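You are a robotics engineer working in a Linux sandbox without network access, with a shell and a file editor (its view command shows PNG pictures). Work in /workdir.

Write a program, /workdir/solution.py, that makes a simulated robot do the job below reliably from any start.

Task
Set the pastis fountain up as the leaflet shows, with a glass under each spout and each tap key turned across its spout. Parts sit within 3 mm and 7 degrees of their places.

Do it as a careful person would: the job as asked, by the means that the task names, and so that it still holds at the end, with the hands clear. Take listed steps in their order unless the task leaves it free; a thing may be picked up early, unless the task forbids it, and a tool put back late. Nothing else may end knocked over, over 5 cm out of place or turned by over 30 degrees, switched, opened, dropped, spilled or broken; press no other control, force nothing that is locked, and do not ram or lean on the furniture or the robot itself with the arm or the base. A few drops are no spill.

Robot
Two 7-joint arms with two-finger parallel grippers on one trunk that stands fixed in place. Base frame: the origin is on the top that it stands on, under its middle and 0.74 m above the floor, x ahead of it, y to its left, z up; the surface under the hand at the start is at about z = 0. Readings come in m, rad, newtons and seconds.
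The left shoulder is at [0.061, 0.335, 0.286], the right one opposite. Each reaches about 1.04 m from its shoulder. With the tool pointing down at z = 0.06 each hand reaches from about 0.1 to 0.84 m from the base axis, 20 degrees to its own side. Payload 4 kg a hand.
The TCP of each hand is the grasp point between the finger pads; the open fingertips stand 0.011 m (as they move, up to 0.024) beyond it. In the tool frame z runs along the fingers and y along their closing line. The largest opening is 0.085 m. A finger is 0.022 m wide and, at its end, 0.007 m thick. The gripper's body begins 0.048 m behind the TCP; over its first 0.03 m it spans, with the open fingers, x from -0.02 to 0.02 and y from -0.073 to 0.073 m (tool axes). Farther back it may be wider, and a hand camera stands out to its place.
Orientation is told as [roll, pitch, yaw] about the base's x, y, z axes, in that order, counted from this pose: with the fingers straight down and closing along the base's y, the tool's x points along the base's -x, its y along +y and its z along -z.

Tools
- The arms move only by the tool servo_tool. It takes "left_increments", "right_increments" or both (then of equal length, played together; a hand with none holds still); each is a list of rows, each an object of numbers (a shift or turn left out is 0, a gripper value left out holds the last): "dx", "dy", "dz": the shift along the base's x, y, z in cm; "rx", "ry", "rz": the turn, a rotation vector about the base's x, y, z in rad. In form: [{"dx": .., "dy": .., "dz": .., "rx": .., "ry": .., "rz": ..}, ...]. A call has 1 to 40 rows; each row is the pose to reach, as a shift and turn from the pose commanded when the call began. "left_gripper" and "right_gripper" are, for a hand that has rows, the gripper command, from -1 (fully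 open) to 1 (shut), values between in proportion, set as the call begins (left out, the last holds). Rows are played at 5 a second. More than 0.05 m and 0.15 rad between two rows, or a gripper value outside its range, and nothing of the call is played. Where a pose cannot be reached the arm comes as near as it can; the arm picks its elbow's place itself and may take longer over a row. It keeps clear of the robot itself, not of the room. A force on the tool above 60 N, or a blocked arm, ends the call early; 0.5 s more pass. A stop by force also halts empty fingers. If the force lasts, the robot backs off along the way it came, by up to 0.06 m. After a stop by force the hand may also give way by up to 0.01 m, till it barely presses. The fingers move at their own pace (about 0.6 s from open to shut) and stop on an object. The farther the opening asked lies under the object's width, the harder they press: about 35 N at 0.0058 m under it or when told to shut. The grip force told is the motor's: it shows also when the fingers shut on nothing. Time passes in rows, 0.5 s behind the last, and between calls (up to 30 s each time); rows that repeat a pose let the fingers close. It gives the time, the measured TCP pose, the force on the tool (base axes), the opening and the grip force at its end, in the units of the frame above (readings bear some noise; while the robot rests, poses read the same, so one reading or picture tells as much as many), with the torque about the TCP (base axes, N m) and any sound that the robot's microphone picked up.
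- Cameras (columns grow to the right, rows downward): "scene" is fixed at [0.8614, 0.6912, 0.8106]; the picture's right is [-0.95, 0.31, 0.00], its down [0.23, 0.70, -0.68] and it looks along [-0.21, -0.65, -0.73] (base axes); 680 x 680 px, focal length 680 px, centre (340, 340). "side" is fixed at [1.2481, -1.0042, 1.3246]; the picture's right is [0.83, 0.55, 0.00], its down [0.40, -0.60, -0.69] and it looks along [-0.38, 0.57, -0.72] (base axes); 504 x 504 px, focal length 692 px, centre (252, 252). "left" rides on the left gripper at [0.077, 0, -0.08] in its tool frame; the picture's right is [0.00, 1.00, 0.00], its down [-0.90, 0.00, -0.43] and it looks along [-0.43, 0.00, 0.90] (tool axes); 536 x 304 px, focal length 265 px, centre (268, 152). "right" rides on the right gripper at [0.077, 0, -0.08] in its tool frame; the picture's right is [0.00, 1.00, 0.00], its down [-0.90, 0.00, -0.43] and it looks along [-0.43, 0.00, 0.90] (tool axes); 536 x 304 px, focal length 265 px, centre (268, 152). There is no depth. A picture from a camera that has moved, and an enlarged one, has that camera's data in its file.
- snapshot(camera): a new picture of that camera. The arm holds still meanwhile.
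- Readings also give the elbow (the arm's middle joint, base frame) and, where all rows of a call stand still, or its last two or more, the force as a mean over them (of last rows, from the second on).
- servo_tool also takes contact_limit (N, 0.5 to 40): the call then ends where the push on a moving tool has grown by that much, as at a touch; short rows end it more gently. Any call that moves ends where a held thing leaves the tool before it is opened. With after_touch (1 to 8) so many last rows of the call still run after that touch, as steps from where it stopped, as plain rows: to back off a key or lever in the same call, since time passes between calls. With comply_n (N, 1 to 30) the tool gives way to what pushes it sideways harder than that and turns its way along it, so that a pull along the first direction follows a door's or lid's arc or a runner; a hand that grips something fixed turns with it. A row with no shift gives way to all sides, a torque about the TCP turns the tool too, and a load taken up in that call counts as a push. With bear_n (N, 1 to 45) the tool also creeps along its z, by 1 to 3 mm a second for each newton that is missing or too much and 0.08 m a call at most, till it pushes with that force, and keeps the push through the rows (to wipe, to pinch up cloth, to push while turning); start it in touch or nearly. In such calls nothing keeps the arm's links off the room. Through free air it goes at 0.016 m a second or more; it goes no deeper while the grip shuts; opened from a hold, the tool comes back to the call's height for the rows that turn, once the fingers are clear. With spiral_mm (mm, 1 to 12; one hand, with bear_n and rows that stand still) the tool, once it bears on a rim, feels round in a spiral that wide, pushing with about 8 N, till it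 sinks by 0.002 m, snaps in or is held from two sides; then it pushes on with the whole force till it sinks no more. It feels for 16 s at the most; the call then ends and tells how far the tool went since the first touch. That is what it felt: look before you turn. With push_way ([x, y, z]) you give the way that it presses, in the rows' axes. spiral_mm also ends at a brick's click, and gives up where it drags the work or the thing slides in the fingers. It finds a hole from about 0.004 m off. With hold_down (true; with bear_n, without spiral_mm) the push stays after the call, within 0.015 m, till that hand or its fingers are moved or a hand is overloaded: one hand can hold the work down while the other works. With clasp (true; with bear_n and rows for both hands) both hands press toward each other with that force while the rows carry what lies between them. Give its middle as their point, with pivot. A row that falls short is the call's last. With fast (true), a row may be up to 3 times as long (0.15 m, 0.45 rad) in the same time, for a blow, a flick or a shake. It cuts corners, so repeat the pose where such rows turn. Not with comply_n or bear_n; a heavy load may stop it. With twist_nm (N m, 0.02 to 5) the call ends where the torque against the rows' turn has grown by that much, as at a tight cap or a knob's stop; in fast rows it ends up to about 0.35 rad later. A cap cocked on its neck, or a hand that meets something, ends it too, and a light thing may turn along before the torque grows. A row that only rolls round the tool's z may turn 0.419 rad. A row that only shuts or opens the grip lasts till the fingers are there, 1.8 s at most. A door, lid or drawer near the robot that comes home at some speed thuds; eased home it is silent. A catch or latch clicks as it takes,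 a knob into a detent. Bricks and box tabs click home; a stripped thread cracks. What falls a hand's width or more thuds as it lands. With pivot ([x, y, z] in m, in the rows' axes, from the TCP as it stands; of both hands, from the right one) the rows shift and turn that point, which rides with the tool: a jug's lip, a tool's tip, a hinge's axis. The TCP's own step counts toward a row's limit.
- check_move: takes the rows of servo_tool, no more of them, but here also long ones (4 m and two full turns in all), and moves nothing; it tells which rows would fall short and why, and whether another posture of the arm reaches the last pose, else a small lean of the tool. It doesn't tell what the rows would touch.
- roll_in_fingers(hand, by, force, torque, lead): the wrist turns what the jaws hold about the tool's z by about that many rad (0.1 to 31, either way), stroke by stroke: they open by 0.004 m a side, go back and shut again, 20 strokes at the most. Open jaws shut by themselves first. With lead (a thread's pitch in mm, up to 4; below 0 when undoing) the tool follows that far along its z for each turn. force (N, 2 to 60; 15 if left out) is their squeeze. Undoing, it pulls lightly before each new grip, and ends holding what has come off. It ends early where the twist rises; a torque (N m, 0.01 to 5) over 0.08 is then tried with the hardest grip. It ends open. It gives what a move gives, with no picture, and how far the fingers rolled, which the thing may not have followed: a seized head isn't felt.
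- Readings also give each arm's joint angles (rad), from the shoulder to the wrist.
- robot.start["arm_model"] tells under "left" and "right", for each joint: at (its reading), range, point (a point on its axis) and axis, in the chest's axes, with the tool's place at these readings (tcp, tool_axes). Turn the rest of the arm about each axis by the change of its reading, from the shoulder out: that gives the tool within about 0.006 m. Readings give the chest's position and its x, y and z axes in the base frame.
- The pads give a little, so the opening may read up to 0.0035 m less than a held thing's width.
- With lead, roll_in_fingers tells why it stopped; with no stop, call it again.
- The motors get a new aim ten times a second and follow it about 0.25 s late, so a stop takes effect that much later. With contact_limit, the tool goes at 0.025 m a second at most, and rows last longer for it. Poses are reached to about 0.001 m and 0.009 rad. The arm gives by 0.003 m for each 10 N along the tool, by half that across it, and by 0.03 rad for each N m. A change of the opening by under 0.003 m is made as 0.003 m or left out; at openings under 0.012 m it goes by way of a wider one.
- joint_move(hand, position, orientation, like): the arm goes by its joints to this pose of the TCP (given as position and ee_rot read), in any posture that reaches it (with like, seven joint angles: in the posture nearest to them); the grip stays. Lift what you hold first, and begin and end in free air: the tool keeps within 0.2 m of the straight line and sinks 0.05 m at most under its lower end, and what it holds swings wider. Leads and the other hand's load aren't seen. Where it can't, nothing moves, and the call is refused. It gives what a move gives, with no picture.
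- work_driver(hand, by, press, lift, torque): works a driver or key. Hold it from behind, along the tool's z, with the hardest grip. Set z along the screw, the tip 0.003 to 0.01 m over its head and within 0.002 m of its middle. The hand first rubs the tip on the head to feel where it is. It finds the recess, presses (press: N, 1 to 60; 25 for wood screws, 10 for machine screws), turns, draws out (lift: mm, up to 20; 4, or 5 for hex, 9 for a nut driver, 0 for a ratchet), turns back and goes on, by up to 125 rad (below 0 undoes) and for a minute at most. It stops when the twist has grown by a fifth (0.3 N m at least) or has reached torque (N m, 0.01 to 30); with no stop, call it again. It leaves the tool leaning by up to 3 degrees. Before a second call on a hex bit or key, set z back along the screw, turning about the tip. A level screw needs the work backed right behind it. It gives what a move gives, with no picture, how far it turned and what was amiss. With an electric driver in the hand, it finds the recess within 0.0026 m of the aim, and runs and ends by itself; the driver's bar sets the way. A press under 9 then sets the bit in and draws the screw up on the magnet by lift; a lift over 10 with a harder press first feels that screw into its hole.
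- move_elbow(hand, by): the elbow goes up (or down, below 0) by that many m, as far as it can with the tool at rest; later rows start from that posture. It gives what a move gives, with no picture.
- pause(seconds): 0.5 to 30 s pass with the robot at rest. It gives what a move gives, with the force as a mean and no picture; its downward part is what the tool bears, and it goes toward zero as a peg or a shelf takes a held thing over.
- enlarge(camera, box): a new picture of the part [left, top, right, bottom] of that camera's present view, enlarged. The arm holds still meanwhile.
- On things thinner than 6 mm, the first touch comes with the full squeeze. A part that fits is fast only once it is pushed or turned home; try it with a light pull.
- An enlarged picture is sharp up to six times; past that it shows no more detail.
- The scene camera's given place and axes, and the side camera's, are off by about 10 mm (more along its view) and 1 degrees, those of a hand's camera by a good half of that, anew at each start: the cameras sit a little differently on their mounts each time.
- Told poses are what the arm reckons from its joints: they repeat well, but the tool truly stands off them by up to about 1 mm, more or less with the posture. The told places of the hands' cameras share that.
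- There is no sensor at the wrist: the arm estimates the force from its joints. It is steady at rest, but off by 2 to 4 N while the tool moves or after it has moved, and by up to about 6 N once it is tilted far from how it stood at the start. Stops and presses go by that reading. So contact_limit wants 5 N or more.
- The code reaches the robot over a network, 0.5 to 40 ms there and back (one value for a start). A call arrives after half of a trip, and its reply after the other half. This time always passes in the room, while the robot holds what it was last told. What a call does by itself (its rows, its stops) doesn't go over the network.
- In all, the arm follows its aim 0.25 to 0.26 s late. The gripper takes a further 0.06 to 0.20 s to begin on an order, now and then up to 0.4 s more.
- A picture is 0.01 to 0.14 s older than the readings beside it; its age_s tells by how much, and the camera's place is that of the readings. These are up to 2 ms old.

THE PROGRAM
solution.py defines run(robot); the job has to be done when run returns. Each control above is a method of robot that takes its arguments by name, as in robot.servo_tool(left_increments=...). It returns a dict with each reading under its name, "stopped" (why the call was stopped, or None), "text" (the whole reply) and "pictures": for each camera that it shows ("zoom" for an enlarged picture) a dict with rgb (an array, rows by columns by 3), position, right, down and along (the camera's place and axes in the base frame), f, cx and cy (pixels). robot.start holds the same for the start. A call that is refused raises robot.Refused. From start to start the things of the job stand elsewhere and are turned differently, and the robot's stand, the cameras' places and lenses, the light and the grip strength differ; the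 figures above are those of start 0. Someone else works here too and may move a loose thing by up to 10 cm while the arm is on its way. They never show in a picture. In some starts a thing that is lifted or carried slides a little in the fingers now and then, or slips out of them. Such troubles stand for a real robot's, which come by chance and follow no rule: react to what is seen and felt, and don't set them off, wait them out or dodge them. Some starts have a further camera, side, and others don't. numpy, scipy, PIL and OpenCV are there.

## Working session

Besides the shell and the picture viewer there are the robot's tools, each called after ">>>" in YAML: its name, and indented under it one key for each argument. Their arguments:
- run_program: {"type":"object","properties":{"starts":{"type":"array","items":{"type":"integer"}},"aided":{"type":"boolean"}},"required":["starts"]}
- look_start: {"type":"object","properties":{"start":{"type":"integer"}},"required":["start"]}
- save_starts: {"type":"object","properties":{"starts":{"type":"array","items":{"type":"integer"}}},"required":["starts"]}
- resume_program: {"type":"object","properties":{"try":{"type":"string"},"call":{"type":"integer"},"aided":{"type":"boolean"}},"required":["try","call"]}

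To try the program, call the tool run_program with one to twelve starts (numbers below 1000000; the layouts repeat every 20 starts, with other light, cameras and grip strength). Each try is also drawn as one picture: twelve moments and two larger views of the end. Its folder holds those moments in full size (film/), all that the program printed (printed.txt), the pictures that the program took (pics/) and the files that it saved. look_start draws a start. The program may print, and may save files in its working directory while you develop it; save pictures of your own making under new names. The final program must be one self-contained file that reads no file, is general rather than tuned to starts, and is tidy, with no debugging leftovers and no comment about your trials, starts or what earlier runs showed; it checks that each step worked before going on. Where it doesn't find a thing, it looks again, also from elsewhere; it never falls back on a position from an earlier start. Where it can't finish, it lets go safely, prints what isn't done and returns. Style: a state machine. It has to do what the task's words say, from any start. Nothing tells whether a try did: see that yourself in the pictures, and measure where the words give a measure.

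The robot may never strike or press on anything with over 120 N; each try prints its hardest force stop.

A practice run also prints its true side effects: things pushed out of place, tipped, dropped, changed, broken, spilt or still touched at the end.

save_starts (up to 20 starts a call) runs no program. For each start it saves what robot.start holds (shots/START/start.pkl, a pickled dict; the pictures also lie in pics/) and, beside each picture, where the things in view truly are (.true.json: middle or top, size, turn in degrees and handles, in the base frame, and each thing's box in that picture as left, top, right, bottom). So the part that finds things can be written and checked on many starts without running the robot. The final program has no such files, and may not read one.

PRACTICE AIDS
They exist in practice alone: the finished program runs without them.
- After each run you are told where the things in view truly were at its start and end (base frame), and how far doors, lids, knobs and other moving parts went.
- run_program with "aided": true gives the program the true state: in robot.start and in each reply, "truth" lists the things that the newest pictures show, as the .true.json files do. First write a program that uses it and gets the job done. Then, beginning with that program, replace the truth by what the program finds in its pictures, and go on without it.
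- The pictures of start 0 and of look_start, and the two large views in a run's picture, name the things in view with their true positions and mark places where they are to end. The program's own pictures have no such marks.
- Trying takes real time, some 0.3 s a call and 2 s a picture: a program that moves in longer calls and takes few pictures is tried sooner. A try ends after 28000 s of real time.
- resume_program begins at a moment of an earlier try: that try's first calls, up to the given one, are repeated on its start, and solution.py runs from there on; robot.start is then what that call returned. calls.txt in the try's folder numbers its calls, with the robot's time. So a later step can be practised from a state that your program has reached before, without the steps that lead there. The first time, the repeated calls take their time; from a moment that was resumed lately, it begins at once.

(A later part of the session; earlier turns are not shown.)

>>> run_program:
  starts: [10,17,8,5,7,18,19,28]
  aided: true

```text
start 10: the program ran to its end; ended at 561 s after 386 calls; force stops 0; side effects: none; picture: runs/010_start10/film.png
truly, at the start (base frame, m): fountain foot middle [0.577, 0.036, 0.021], turned 91.0 degrees; fountain stem middle [0.698, -0.144, 0.063], turned 90.0 degrees; pastis glass middle [0.451, 0.422, 0.049], turned 94.0 degrees; pastis glass middle [0.698, -0.322, 0.049], turned 90.0 degrees; pastis glass middle [0.698, -0.232, 0.049], turned 90.0 degrees; pastis glass middle [0.541, 0.428, 0.049], turned 94.0 degrees; tap crown middle [0.555, -0.182, 0.035], turned 90.0 degrees; tap key middle [0.66, 0.441, 0.033], turned 94.0 degrees; tap key middle [0.615, -0.317, 0.033], turned 90.0 degrees; tap key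 middle [0.555, -0.317, 0.033], turned 90.0 degrees; tap key middle [0.635, 0.38, 0.033], turned 94.0 degrees; red seal middle [0.485, -0.307, 0.025], turned 90.0 degrees; glass globe middle [0.485, 0.289, 0.067], turned 94.0 degrees; ice strainer middle [0.599, 0.262, 0.033], turned 94.0 degrees; fountain lid middle [0.674, 0.311, 0.03], turned 94.0 degrees; pale fountain parts board middle [0.595, -0.232, 0.015], turned 90.0 degrees
truly, at the end (base frame, m): fountain foot middle [0.577, 0.036, 0.021], turned 91.0 degrees; fountain stem middle [0.576, 0.036, 0.071], turned 91.0 degrees; pastis glass middle [0.519, 0.091, 0.053], turned 113.0 degrees; pastis glass middle [0.522, -0.022, 0.053], turned 91.0 degrees; pastis glass middle [0.636, -0.019, 0.053], turned 90.0 degrees; pastis glass middle [0.632, 0.094, 0.053], turned 85.0 degrees; tap crown middle [0.576, 0.036, 0.131], turned 93.0 degrees; tap key middle [0.532, 0.076, 0.135], turned 48.0 degrees; tap key middle [0.62, -0.004, 0.135], turned 49.0 degrees; tap key middle [0.536, -0.008, 0.135], turned 149.0 degrees; tap key middle [0.611, 0.08, 0.142], turned 70.0 degrees; red seal middle [0.577, 0.036, 0.136], turned 90.0 degrees; glass globe middle [0.576, 0.036, 0.193], turned 93.0 degrees; ice strainer middle [0.577, 0.036, 0.241], turned 94.0 degrees; fountain lid middle [0.577, 0.037, 0.271], turned 94.0 degrees; dark fountain parts board middle [0.562, 0.34, 0.015], turned 94.0 degrees
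verify: the tap key is not on its seat
   at call 222
line_up: the tap key slid in the fingers
   at call 259
line_up: the tap key slid in the fingers
   at call 268
inspect: the tap key is not on its seat
   at call 363
inspect: the tap key is not on its seat
   at call 373
Not done: tap key, tap key

start 17: the program ran to its end; ended at 555 s after 367 calls; force stops 0; side effects: none; picture: runs/010_start17/film.png
truly, at the start (base frame, m): fountain foot middle [0.564, 0.032, 0.021], turned 89.0 degrees; fountain stem middle [0.697, -0.161, 0.063], turned 91.0 degrees; pastis glass middle [0.454, 0.44, 0.049], turned 90.0 degrees; pastis glass middle [0.7, -0.339, 0.049], turned 91.0 degrees; pastis glass middle [0.698, -0.249, 0.049], turned 91.0 degrees; pastis glass middle [0.544, 0.439, 0.049], turned 90.0 degrees; tap crown middle [0.555, -0.201, 0.035], turned 91.0 degrees; tap key middle [0.664, 0.443, 0.033], turned 90.0 degrees; tap key middle [0.617, -0.335, 0.033], turned 91.0 degrees; tap key middle [0.557, -0.336, 0.033], turned 91.0 degrees; tap key middle [0.633, 0.383, 0.033], turned 90.0 degrees; red seal middle [0.487, -0.327, 0.025], turned 91.0 degrees; glass globe middle [0.478, 0.304, 0.067], turned 90.0 degrees; ice strainer middle [0.59, 0.269, 0.033], turned 90.0 degrees; fountain lid middle [0.668, 0.312, 0.03], turned 90.0 degrees; pale fountain parts board middle [0.595, -0.251, 0.015], turned 91.0 degrees
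truly, at the end (base frame, m): fountain foot middle [0.564, 0.032, 0.021], turned 89.0 degrees; fountain stem middle [0.564, 0.033, 0.071], turned 89.0 degrees; pastis glass middle [0.622, 0.088, 0.053], turned 90.0 degrees; pastis glass middle [0.507, -0.023, 0.053], turned 91.0 degrees; pastis glass middle [0.62, -0.025, 0.053], turned 91.0 degrees; pastis glass middle [0.508, 0.09, 0.053], turned 112.0 degrees; tap crown middle [0.564, 0.033, 0.131], turned 90.0 degrees; tap key middle [0.522, 0.075, 0.135], turned 44.0 degrees; tap key middle [0.605, -0.01, 0.135], turned 45.0 degrees; tap key middle [0.521, -0.009, 0.135], turned 134.0 degrees; tap key middle [0.607, 0.075, 0.135], turned 135.0 degrees; red seal middle [0.564, 0.033, 0.136], turned 90.0 degrees; glass globe middle [0.564, 0.033, 0.193], turned 90.0 degrees; ice strainer middle [0.563, 0.032, 0.241], turned 89.0 degrees; fountain lid middle [0.564, 0.032, 0.271], turned 90.0 degrees; dark fountain parts board middle [0.558, 0.349, 0.015], turned 90.0 degrees
   |305| stopped in row 6 (left hand): the held thing left the tool; the commanded pose is now the measured one
carry: the strainer has left the fingers
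   at call 305
The fountain is set up.

start 8: the program ran to its end; ended at 435 s after 307 calls; force stops 0; side effects: none; picture: runs/010_start8/film.png
truly, at the start (base frame, m): fountain foot middle [0.606, 0.047, 0.021], turned 80.0 degrees; fountain stem middle [0.697, -0.151, 0.063], turned 89.0 degrees; pastis glass middle [0.486, 0.438, 0.049], turned 91.0 degrees; pastis glass middle [0.694, -0.329, 0.049], turned 89.0 degrees; pastis glass middle [0.695, -0.239, 0.049], turned 89.0 degrees; pastis glass middle [0.576, 0.44, 0.049], turned 91.0 degrees; tap crown middle [0.554, -0.186, 0.035], turned 89.0 degrees; tap key middle [0.696, 0.448, 0.033], turned 91.0 degrees; tap key middle [0.611, -0.322, 0.033], turned 89.0 degrees; tap key middle [0.551, -0.321, 0.033], turned 89.0 degrees; tap key middle [0.667, 0.387, 0.033], turned 91.0 degrees; red seal middle [0.481, -0.31, 0.025], turned 89.0 degrees; glass globe middle [0.514, 0.304, 0.067], turned 91.0 degrees; ice strainer middle [0.627, 0.271, 0.033], turned 91.0 degrees; fountain lid middle [0.704, 0.317, 0.03], turned 91.0 degrees; pale fountain parts board middle [0.592, -0.237, 0.015], turned 89.0 degrees
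truly, at the end (base frame, m): fountain foot middle [0.606, 0.048, 0.021], turned 80.0 degrees; fountain stem middle [0.606, 0.047, 0.071], turned 81.0 degrees; pastis glass middle [0.671, 0.093, 0.053], turned 91.0 degrees; pastis glass middle [0.54, 0.001, 0.053], turned 89.0 degrees; pastis glass middle [0.651, -0.018, 0.053], turned 89.0 degrees; pastis glass middle [0.562, 0.112, 0.053], turned 112.0 degrees; tap crown middle [0.605, 0.048, 0.131], turned 81.0 degrees; tap key middle [0.696, 0.448, 0.033], turned 91.0 degrees; tap key middle [0.61, -0.316, 0.049], turned 89.0 degrees; tap key middle [0.551, -0.321, 0.033], turned 89.0 degrees; tap key middle [0.638, 0.203, 0.008], turned 148.0 degrees; red seal middle [0.481, -0.31, 0.025], turned 89.0 degrees; glass globe middle [0.514, 0.304, 0.067], turned 91.0 degrees; ice strainer middle [0.627, 0.271, 0.033], turned 91.0 degrees; fountain lid middle [0.704, 0.317, 0.03], turned 91.0 degrees; dark fountain parts board middle [0.593, 0.351, 0.015], turned 91.0 degrees
 as much as was asked; the commanded pose now lies on the row's line, as far along as the tool got
insert: the glass does not go in
   at call 103
   |111| stopped in row 6 (left hand): the force on the tool changed by as much as was asked; the commanded pose now lies on the row's line, as far along as the tool got
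insert: the glass does not go in
   at call 111
line_up: the tap key slid in the fingers
   at call 220
   |228| stopped in row 12 (right hand): the force on the tool changed by as much as was asked; the commanded pose now lies on the row's line, as far along as the tool got
insert: the tap key does not go in
   at call 228
   |236| stopped in row 12 (right hand): the force on the tool changed by as much as was asked; the commanded pose now lies on the row's line, as far along as the tool got
insert: the tap key does not go in
   at call 236
line_up: the tap key is not seen in the fingers
   at call 247
   |255| stopped in row 8 (right hand): the force on the tool changed by as much as was asked; the commanded pose now lies on the row's line, as far along as the tool got
insert: the tap key does not go in
   at call 255
   |263| stopped in row 10 (right hand): the force on the tool changed by as much as was asked; the commanded pose now lies on the row's line, as far along as the tool got
insert: the tap key does not go in
   at call 263
   |264| heard: thud
   |271| stopped in row 15 (right hand): the force on the tool changed by as much as was asked; the commanded pose now lies on the row's line, as far along as the tool got
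insert: the tap key does not go in
   at call 271
   |280| stopped in row 15 (right hand): the force on the tool changed by as much as was asked; the commanded pose now lies on the row's line, as far along as the tool got
insert: the tap key does not go in
   at call 280
   |293| stopped in row 13 (right hand): the force on the tool changed by as much as was asked; the commanded pose now lies on the row's line, as far along as the tool got
insert: the tap key does not go in
   at call 293
   |301| stopped in row 14 (right hand): the force on the tool changed by as much as was asked; the commanded pose now lies on the row's line, as far along as the tool got
insert: the tap key does not go in
   |304| stopped in row 7 (right hand): the force on the tool changed by as much as was asked; the commanded pose now lies on the row's line, as far along as the tool got
Not done: tap key, tap key, tap key, seal, globe, strainer, lid

start 5: the program ran to its end; ended at 512 s after 348 calls; force stops 0; side effects: none; picture: runs/010_start5/film.png
truly, at the start (base frame, m): fountain foot middle [0.572, 0.052, 0.021], turned 97.0 degrees; fountain stem middle [0.69, -0.145, 0.063], turned 89.0 degrees; pastis glass middle [0.479, 0.442, 0.049], turned 91.0 degrees; pastis glass middle [0.687, -0.323, 0.049], turned 89.0 degrees; pastis glass middle [0.689, -0.233, 0.049], turned 89.0 degrees; pastis glass middle [0.569, 0.442, 0.049], turned 91.0 degrees; tap crown middle [0.547, -0.181, 0.035], turned 89.0 degrees; tap key middle [0.689, 0.449, 0.033], turned 91.0 degrees; tap key middle [0.604, -0.317, 0.033], turned 89.0 degrees; tap key middle [0.544, -0.316, 0.033], turned 89.0 degrees; tap key middle [0.659, 0.388, 0.033], turned 91.0 degrees; red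 seal middle [0.475, -0.305, 0.025], turned 89.0 degrees; glass globe middle [0.505, 0.307, 0.067], turned 91.0 degrees; ice strainer middle [0.618, 0.273, 0.033], turned 91.0 degrees; fountain lid middle [0.695, 0.318, 0.03], turned 91.0 degrees; pale fountain parts board middle [0.586, -0.232, 0.015], turned 89.0 degrees
truly, at the end (base frame, m): fountain foot middle [0.572, 0.052, 0.021], turned 97.0 degrees; fountain stem middle [0.572, 0.053, 0.071], turned 97.0 degrees; pastis glass middle [0.509, 0.101, 0.053], turned 90.0 degrees; pastis glass middle [0.523, -0.011, 0.053], turned 90.0 degrees; pastis glass middle [0.635, 0.004, 0.053], turned 90.0 degrees; pastis glass middle [0.621, 0.116, 0.053], turned 112.0 degrees; tap crown middle [0.572, 0.052, 0.131], turned 97.0 degrees; tap key middle [0.525, 0.089, 0.135], turned 53.0 degrees; tap key middle [0.619, 0.016, 0.135], turned 52.0 degrees; tap key middle [0.536, 0.005, 0.135], turned 142.0 degrees; tap key middle [0.609, 0.1, 0.135], turned 143.0 degrees; red seal middle [0.572, 0.053, 0.136], turned 89.0 degrees; glass globe middle [0.572, 0.053, 0.193], turned 90.0 degrees; ice strainer middle [0.572, 0.052, 0.241], turned 92.0 degrees; fountain lid middle [0.572, 0.052, 0.271], turned 91.0 degrees; dark fountain parts board middle [0.585, 0.353, 0.015], turned 91.0 degrees
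approach: the strainer is not where it was
   at call 289
The fountain is set up.

start 7: the program ran to its end; ended at 430 s after 297 calls; force stops 0; side effects: none; picture: runs/010_start7/film.png
truly, at the start (base frame, m): fountain foot middle [0.566, 0.044, 0.021], turned 84.0 degrees; fountain stem middle [0.689, -0.162, 0.063], turned 91.0 degrees; pastis glass middle [0.445, 0.433, 0.049], turned 84.0 degrees; pastis glass middle [0.691, -0.34, 0.049], turned 91.0 degrees; pastis glass middle [0.69, -0.25, 0.049], turned 91.0 degrees; pastis glass middle [0.534, 0.423, 0.049], turned 84.0 degrees; tap crown middle [0.546, -0.201, 0.035], turned 91.0 degrees; tap key middle [0.654, 0.415, 0.033], turned 84.0 degrees; tap key middle [0.608, -0.336, 0.033], turned 91.0 degrees; tap key middle [0.548, -0.336, 0.033], turned 91.0 degrees; tap key middle [0.618, 0.358, 0.033], turned 84.0 degrees; red seal middle [0.478, -0.327, 0.025], turned 91.0 degrees; glass globe middle [0.455, 0.296, 0.067], turned 84.0 degrees; ice strainer middle [0.562, 0.249, 0.033], turned 84.0 degrees; fountain lid middle [0.645, 0.284, 0.03], turned 84.0 degrees; fountain leaflet middle [0.278, -0.144, 0.133], turned 97.0 degrees
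truly, at the end (base frame, m): fountain foot middle [0.566, 0.044, 0.021], turned 84.0 degrees; fountain stem middle [0.566, 0.044, 0.071], turned 83.0 degrees; pastis glass middle [0.626, 0.093, 0.053], turned 82.0 degrees; pastis glass middle [0.503, -0.007, 0.053], turned 92.0 degrees; pastis glass middle [0.616, -0.019, 0.053], turned 96.0 degrees; pastis glass middle [0.516, 0.106, 0.053], turned 107.0 degrees; tap crown middle [0.566, 0.043, 0.131], turned 82.0 degrees; tap key middle [0.654, 0.415, 0.033], turned 84.0 degrees; tap key middle [0.608, -0.336, 0.033], turned 91.0 degrees; tap key middle [0.548, -0.336, 0.033], turned 91.0 degrees; tap key middle [0.617, 0.35, 0.049], turned 84.0 degrees; red seal middle [0.478, -0.327, 0.025], turned 91.0 degrees; glass globe middle [0.455, 0.296, 0.067], turned 84.0 degrees; ice strainer middle [0.562, 0.249, 0.033], turned 84.0 degrees; fountain lid middle [0.645, 0.284, 0.03], turned 84.0 degrees; dark fountain parts board middle [0.539, 0.332, 0.015], turned 84.0 degrees
   |72| stopped in row 3 (right hand): the held thing left the tool; the commanded pose is now the measured one
grasp: the glass has left the fingers
   at call 72
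   |156| stopped in row 8 (left hand): the force on the tool changed by as much as was asked; the commanded pose now lies on the row's line, as far along as the tool got
insert: the glass does not go in
   at call 156
line_up: the tap key slid in the fingers
   at call 203
   |211| stopped in row 15 (left hand): the force on the tool changed by as much as was asked; the commanded pose now lies on the row's line, as far along as the tool got
insert: the tap key does not go in
   at call 211
   |220| stopped in row 15 (left hand): the force on the tool changed by as much as was asked; the commanded pose now lies on the row's line, as far along as the tool got
insert: the tap key does not go in
   at call 220
   |228| stopped in row 16 (left hand): the force on the tool changed by as much as was asked; the commanded pose now lies on the row's line, as far along as the tool got
insert: the tap key does not go in
   at call 228
insert: the tap key does not go in
   at call 236
insert: the tap key does not go in
   at call 244
   |257| stopped in row 14 (left hand): the force on the tool changed by as much as was asked; the commanded pose now lies on the row's line, as far along as the tool got
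insert: the tap key does not go in
   at call 257
insert: the tap key does not go in
   at call 266
   |280| stopped in row 14 (left hand): the force on the tool changed by as much as was asked; the commanded pose now lies on the row's line, as far along as the tool got
insert: the tap key does not go in
   at call 280
   |292| stopped in row 14 (left hand): the force on the tool changed by as much as was asked; the commanded pose now lies on the row's line, as far along as the tool got
insert: the tap key does not go in
   |294| stopped in row 8 (left hand): the force on the tool changed by as much as was asked; the commanded pose now lies on the row's line, as far along as the tool got
Not done: tap key, tap key, tap key, tap key, seal, globe, strainer, lid

start 18: the program ran to its end; ended at 535 s after 377 calls; force stops 0; side effects: none; picture: runs/010_start18/film.png
truly, at the start (base frame, m): fountain foot middle [0.584, 0.036, 0.021], turned 92.0 degrees; fountain stem middle [0.687, -0.15, 0.063], turned 91.0 degrees; pastis glass middle [0.491, 0.404, 0.049], turned 87.0 degrees; pastis glass middle [0.689, -0.328, 0.049], turned 91.0 degrees; pastis glass middle [0.688, -0.238, 0.049], turned 91.0 degrees; pastis glass middle [0.581, 0.4, 0.049], turned 87.0 degrees; tap crown middle [0.545, -0.19, 0.035], turned 91.0 degrees; tap key middle [0.701, 0.399, 0.033], turned 87.0 degrees; tap key middle [0.606, -0.324, 0.033], turned 91.0 degrees; tap key middle [0.546, -0.325, 0.033], turned 91.0 degrees; tap key middle [0.668, 0.341, 0.033], turned 87.0 degrees; red seal middle [0.476, -0.315, 0.025], turned 91.0 degrees; glass globe middle [0.509, 0.268, 0.067], turned 87.0 degrees; ice strainer middle [0.62, 0.228, 0.033], turned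 87.0 degrees; fountain lid middle [0.7, 0.268, 0.03], turned 87.0 degrees; fountain leaflet middle [0.296, -0.118, 0.133], turned 81.0 degrees
truly, at the end (base frame, m): fountain foot middle [0.584, 0.036, 0.021], turned 92.0 degrees; fountain stem middle [0.584, 0.036, 0.071], turned 91.0 degrees; pastis glass middle [0.526, 0.091, 0.053], turned 87.0 degrees; pastis glass middle [0.529, -0.022, 0.053], turned 91.0 degrees; pastis glass middle [0.642, -0.019, 0.053], turned 91.0 degrees; pastis glass middle [0.64, 0.094, 0.053], turned 111.0 degrees; tap crown middle [0.585, 0.036, 0.131], turned 92.0 degrees; tap key middle [0.54, 0.077, 0.135], turned 47.0 degrees; tap key middle [0.456, -0.137, 0.019], turned -138.0 degrees; tap key middle [0.544, -0.008, 0.135], turned 136.0 degrees; tap key middle [0.732, -0.04, 0.007], turned -139.0 degrees; red seal middle [0.584, 0.036, 0.136], turned 90.0 degrees; glass globe middle [0.585, 0.035, 0.193], turned 87.0 degrees; ice strainer middle [0.585, 0.036, 0.241], turned 87.0 degrees; fountain lid middle [0.584, 0.036, 0.271], turned 88.0 degrees; dark fountain parts board middle [0.591, 0.309, 0.015], turned 87.0 degrees
   |243| heard: thud
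verify: the tap key is not on its seat
   at call 245
   |262| heard: thud
inspect: the tap key is not on its seat
   at call 352
inspect: the tap key is not on its seat
   at call 364
Not done: tap key, tap key

start 19: the program ran to its end; ended at 500 s after 338 calls; force stops 0; side effects: none; picture: runs/010_start19/film.png
truly, at the start (base frame, m): fountain foot middle [0.579, 0.055, 0.021], turned 86.0 degrees; fountain stem middle [0.698, -0.144, 0.063], turned 90.0 degrees; pastis glass middle [0.451, 0.433, 0.049], turned 89.0 degrees; pastis glass middle [0.698, -0.322, 0.049], turned 90.0 degrees; pastis glass middle [0.698, -0.232, 0.049], turned 90.0 degrees; pastis glass middle [0.541, 0.432, 0.049], turned 89.0 degrees; tap crown middle [0.555, -0.182, 0.035], turned 90.0 degrees; tap key middle [0.661, 0.436, 0.033], turned 89.0 degrees; tap key middle [0.615, -0.317, 0.033], turned 90.0 degrees; tap key middle [0.555, -0.317, 0.033], turned 90.0 degrees; tap key middle [0.63, 0.377, 0.033], turned 89.0 degrees; red seal middle [0.485, -0.307, 0.025], turned 90.0 degrees; glass globe middle [0.474, 0.298, 0.067], turned 89.0 degrees; ice strainer middle [0.586, 0.262, 0.033], turned 89.0 degrees; fountain lid middle [0.664, 0.305, 0.03], turned 89.0 degrees; fountain leaflet middle [0.315, -0.163, 0.133], turned 90.0 degrees
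truly, at the end (base frame, m): fountain foot middle [0.579, 0.055, 0.021], turned 86.0 degrees; fountain stem middle [0.579, 0.054, 0.071], turned 86.0 degrees; pastis glass middle [0.639, 0.107, 0.053], turned 90.0 degrees; pastis glass middle [0.519, 0.002, 0.053], turned 94.0 degrees; pastis glass middle [0.631, -0.006, 0.053], turned 91.0 degrees; pastis glass middle [0.527, 0.115, 0.053], turned 112.0 degrees; tap crown middle [0.579, 0.055, 0.131], turned 87.0 degrees; tap key middle [0.54, 0.1, 0.135], turned 42.0 degrees; tap key middle [0.619, 0.01, 0.135], turned 42.0 degrees; tap key middle [0.535, 0.014, 0.135], turned 132.0 degrees; tap key middle [0.624, 0.094, 0.135], turned 131.0 degrees; red seal middle [0.58, 0.055, 0.136], turned 89.0 degrees; glass globe middle [0.579, 0.054, 0.193], turned 90.0 degrees; ice strainer middle [0.579, 0.053, 0.241], turned 89.0 degrees; fountain lid middle [0.579, 0.053, 0.271], turned 90.0 degrees; dark fountain parts board middle [0.555, 0.342, 0.015], turned 89.0 degrees
The fountain is set up.

start 28: the program ran to its end; ended at 550 s after 352 calls; force stops 0; side effects: none; picture: runs/010_start28/film.png
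truly, at the start (base frame, m): fountain foot middle [0.606, 0.047, 0.021], turned 80.0 degrees; fountain stem middle [0.697, -0.151, 0.063], turned 89.0 degrees; pastis glass middle [0.486, 0.438, 0.049], turned 91.0 degrees; pastis glass middle [0.694, -0.329, 0.049], turned 89.0 degrees; pastis glass middle [0.695, -0.239, 0.049], turned 89.0 degrees; pastis glass middle [0.576, 0.44, 0.049], turned 91.0 degrees; tap crown middle [0.553, -0.186, 0.035], turned 89.0 degrees; tap key middle [0.696, 0.448, 0.033], turned 91.0 degrees; tap key middle [0.611, -0.322, 0.033], turned 89.0 degrees; tap key middle [0.551, -0.321, 0.033], turned 89.0 degrees; tap key middle [0.667, 0.387, 0.033], turned 91.0 degrees; red seal middle [0.481, -0.31, 0.025], turned 89.0 degrees; glass globe middle [0.514, 0.303, 0.067], turned 91.0 degrees; ice strainer middle [0.627, 0.271, 0.033], turned 91.0 degrees; fountain lid middle [0.704, 0.317, 0.03], turned 91.0 degrees; pale fountain parts board middle [0.592, -0.237, 0.015], turned 89.0 degrees
truly, at the end (base frame, m): fountain foot middle [0.606, 0.047, 0.021], turned 80.0 degrees; fountain stem middle [0.605, 0.047, 0.071], turned 80.0 degrees; pastis glass middle [0.672, 0.093, 0.053], turned 89.0 degrees; pastis glass middle [0.54, 0.001, 0.053], turned 89.0 degrees; pastis glass middle [0.652, -0.019, 0.053], turned 89.0 degrees; pastis glass middle [0.562, 0.112, 0.053], turned 113.0 degrees; tap crown middle [0.606, 0.047, 0.131], turned 80.0 degrees; tap key middle [0.655, 0.082, 0.135], turned 126.0 degrees; tap key middle [0.64, -0.002, 0.135], turned 36.0 degrees; tap key middle [0.557, 0.013, 0.135], turned 125.0 degrees; tap key middle [0.572, 0.096, 0.135], turned 35.0 degrees; red seal middle [0.606, 0.048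, 0.136], turned 88.0 degrees; glass globe middle [0.606, 0.047, 0.193], turned 92.0 degrees; ice strainer middle [0.606, 0.046, 0.241], turned 91.0 degrees; fountain lid middle [0.606, 0.047, 0.271], turned 91.0 degrees; dark fountain parts board middle [0.593, 0.35, 0.015], turned 91.0 degrees
line_up: the glass slid in the fingers
   at call 106
The fountain is set up.
```

```bash
cd /workdir && python3 slides.py '010*' | cut -c1-150; cat > nt.sh <<'EOF'
#!/bin/bash
# nt.sh RUN FROM TO : compact notes
awk -v a=$2 -v b=$3 '{n=substr($1,2)+0; if(n>=a&&n<=b) print}' /workdir/runs/$1/notes.txt | sed -E 's/ t[0-9.]+\]/]/; s/ +/ /g; s/\[ /[/g; s/ \]/]/g; s/truth (\[[^]]*\]) \[[^]]*\]/T\1/'
EOF
chmod +x nt.sh; echo; ./nt.sh 010_start10 205 225; ./nt.sh 010_start10 250 276; echo; ./nt.sh 010_start18 222 266
```

```text
010_start18 235 tap key shift [0.1 0.  4.3] tilt 1 2 t 357.6 363.0 z 0.089 0.202 w 0.0059 F 39.0
010_start19 95 pastis glass shift [-0.1 -1.3 -0.2] tilt 0 3 t 169.7 174.9 z 0.12 0.21 w 0.0499 F 17.7
010_start7 56 fountain stem shift [-0.2 -0.6  5.4] tilt 1 0 t 117.0 118.4 z 0.178 0.172 w 0.012 F 17.5
010_start7 152 pastis glass shift [-0.3  1.9  1.4] tilt 1 4 t 246.6 249.1 z 0.21 0.118 w 0.0499 F 18.9
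010_start8 99 pastis glass shift [ 0.6 -2.5  0.1] tilt 1 4 t 168.6 171.1 z 0.211 0.118 w 0.0499 F 18.9

[205] examine tap key 1.1 [0.6151 -0.3189 0.014] 90.0 T[0.615, -0.317, 0.033] 90.0 0 err [0.1 -1.9 -0.]
[207] examine tap key 0.91 [0.6152 -0.3184 0.014] 90.3 T[0.615, -0.317, 0.033] 90.0 0 err [0.2 -1.4 -0.]
[212] load tap key 0.97 [0.6155 -0.3176 0.0397] -89.4 moved [-0.07 0.43 0.01] [0.2 -0.1 -0.] T[0.615, -0.317, 0.058] 91.0 0 err [0.5 -0.6 -0.3]
[214] sight crown 1.27 [0.5769 0.0357 0.108] 1.5 moved [0.28 -0.11 0.01] [-0. -0. -0.] T[0.577, 0.036, 0.131] 91.0 0 err [-0.1 -0.3 -0.]
[216] load tap key 0.86 [0.6214 -0.0058 0.1467] -133.8 moved [0.53 -0.22 0.01] [0.1 -0.2 -0.] T[0.621, -0.005, 0.165] 46.0 0 err [0.4 -0.8 -0.3]
[218] load tap key 0.89 [0.6203 -0.005 0.1341] -133.9 moved [-0.08 0.3 0.02] [0. -0.1 -0.1] T[0.62, -0.005, 0.153] 46.0 0 err [0.3 0. 0.1]
[219] insert False [0.7 0.9 0.7] [0.5608 0.0379 1.6296]
[222] check tap key 1.23 [0.6216 -0.0048 0.1186] 46.5 moved [1.15 0.86 2.65] [-0.6 -0.1 -0.] T[0.621, -0.005, 0.135] 46.0 0 err [0.6 0.2 2.6]
[222] recover at [0.6196 -0.0053 0.203] 0.026 0.0
[225] examine tap key 1.23 [0.6214 -0.0048 0.1186] 46.6 T[0.621, -0.005, 0.135] 46.0 0 err [0.4 0.2 2.6]
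[252] load tap key 1.03 [0.6632 0.4414 0.039] 92.9 moved [1.39 -0.51 -0.01] [-0.5 1. -0.7] T[0.662, 0.442, 0.058] 94.0 0 err [1.2 -0.6 -0.]
[255] sight crown 1.19 [0.5776 0.036 0.108] 2.6 moved [1.07 0.1 -0.02] [-0. 0. 1.1] T[0.576, 0.036, 0.131] 93.0 0 err [1.6 0. -0.]
[257] load tap key 0.97 [0.534 0.0782 0.1471] 47.5 moved [0.58 1.21 0.02] [-0.4 -0.2 0.2] T[0.533, 0.078, 0.166] 48.0 1 err [1. 0.2 0.1]
[259] load tap key 0.94 [0.5422 0.086 0.1341] 48.1 moved [8.37 9.04 0.12] [-0.2 -0.1 0.5] T[0.532, 0.077, 0.153] 48.0 1 err [10.2 9. 0.1]
[259] recover at [0.5319 0.0773 0.183] 0.006 28.3
[262] sight crown 1.22 [0.5776 0.0359 0.108] 2.6 moved [-0.05 -0.17 -0.01] [-0. 0. 0.1] T[0.576, 0.036, 0.131] 93.0 0 err [1.6 -0.1 -0.]
[264] load tap key 0.94 [0.5334 0.0762 0.1469] 47.5 moved [-0.44 -0.4 -0.01] [0. 0.1 0.] T[0.532, 0.077, 0.166] 48.0 1 err [1.4 -0.8 -0.1]
[268] load tap key 0.84 [0.5407 0.084 0.1344] 48.1 moved [6.87 7.01 0.15] [-0.1 -0. 0.6] T[0.533, 0.077, 0.153] 48.0 1 err [7.7 7. 0.4]
[268] recover at [0.5323 0.0773 0.1832] 0.006 28.4
[271] sight crown 1.16 [0.5776 0.0354 0.1079] 2.6 moved [0. -0.46 -0.03] [-0. 0. 0.] T[0.576, 0.036, 0.131] 93.0 0 err [1.6 -0.6 -0.1]
[273] load tap key 0.98 [0.5338 0.0755 0.1468] 47.5 moved [0.6 0.27 0.02] [-0.1 -0. 0.] T[0.532, 0.076, 0.165] 48.0 2 err [1.8 -0.5 -0.2]
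[275] load tap key 0.97 [0.5337 0.0755 0.1337] 47.5 moved [0.04 -0.27 0.02] [-0.2 -0.3 -0.] T[0.532, 0.076, 0.152] 48.0 2 err [1.7 -0.5 0.7]
[276] insert False [-1.1 -1. 0.4] [0.0865 -0.3427 1.3996]

[224] check tap key 1.19 [0.6282 -0.0065 0.1171] 46.3 moved [0.17 -0.65 1.18] [-0.2 -0.1 -0.3] T[0.628, -0.006, 0.135] 46.0 0 err [0.2 -0.5 1.1]
[227] examine tap key 1.18 [0.6997 0.3998 0.014] 87.6 T[0.701, 0.399, 0.033] 87.0 0 err [-1.3 0.8 -0.]
[229] examine tap key 1.1 [0.6997 0.3998 0.014] 87.5 T[0.701, 0.399, 0.033] 87.0 0 err [-1.3 0.8 -0.]
[234] load tap key 1.01 [0.6992 0.3993 0.0397] 87.7 moved [-0.77 -0.54 -0.] [-0.1 -0.3 -0.] T[0.7, 0.399, 0.058] 88.0 1 err [-0.8 0.3 -0.3]
[237] sight crown 1.18 [0.5833 0.0362 0.1079] 1.8 moved [-1.08 0.78 -0.02] [-0. 0. 0.2] T[0.584, 0.036, 0.131] 92.0 0 err [-0.7 0.2 -0.1]
[239] load tap key 0.9 [0.5373 0.0757 0.1469] 46.4 moved [-2.11 -2.41 -0.01] [-0.1 -0.3 -0.1] T[0.54, 0.077, 0.16] 47.0 2 err [-2.7 -1.3 5.9]
[241] load tap key 0.54 [0.5389 0.0765 0.1337] 46.8 moved [-0.41 -0.58 -0.01] [-0.4 -0.1 -0.1] T[0.542, 0.079, 0.147] 47.0 2 err [-3.1 -2.5 5.7]
[242] insert False [-0.9 1. 1.8] [-0.0552 0.4253 2.7567]
[245] check tap key 0.32 [0.5379 0.0754 0.116] -132.4 moved [-1.75 -1.87 0.1] [0.3 0.3 0.8] T[0.545, 0.082, 0.135] 21.0 0 err [-7.1 -6.6 0.]
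[245] recover at [0.5427 0.0793 0.2031] 0.0259 0.1
[248] examine tap key 1.23 [0.5447 0.0826 0.116] -158.6 T[0.545, 0.082, 0.135] 21.0 0 err [-0.3 0.6 0.]
[250] examine tap key 1.18 [0.5444 0.0824 0.116] -158.5 T[0.545, 0.082, 0.135] 21.0 0 err [-0.6 0.4 0.]
[255] load tap key 0.91 [0.544 0.0826 0.1407] 21.4 moved [-0.74 -0.41 0.02] [-0.4 0.5 0.] T[0.545, 0.083, 0.16] 21.0 2 err [-1. -0.4 -0.3]
[257] sight crown 0.62 [0.5831 0.0363 0.1079] 1.6 moved [-0.2 0.09 -0.] [0. 0. -0.2] T[0.584, 0.036, 0.131] 86.0 0 err [-0.9 0.3 -0.1]
[259] load tap key 1.04 [0.5398 0.078 0.1465] 46.6 moved [-0.29 0.46 0.03] [-0.3 0.1 -0.] T[0.541, 0.078, 0.165] 47.0 1 err [-1.2 -0. -0.5]
[261] load tap key 1.1 [0.5395 0.0775 0.134] 46.6 moved [-0.02 0.15 0.01] [-0.8 -1.2 0.1] T[0.541, 0.077, 0.153] 47.0 1 err [-1.5 0.5 -0.]
[262] insert False [-0.7 0.1 0.1] [-0.3896 0.1186 0.6453]
[265] check tap key 1.23 [0.5395 0.0777 0.1153] -133.0 moved [-0.02 0.15 -0.62] [-0.2 0.2 0.4] T[0.54, 0.077, 0.135] 47.0 0 err [-0.5 0.7 -0.7]
```

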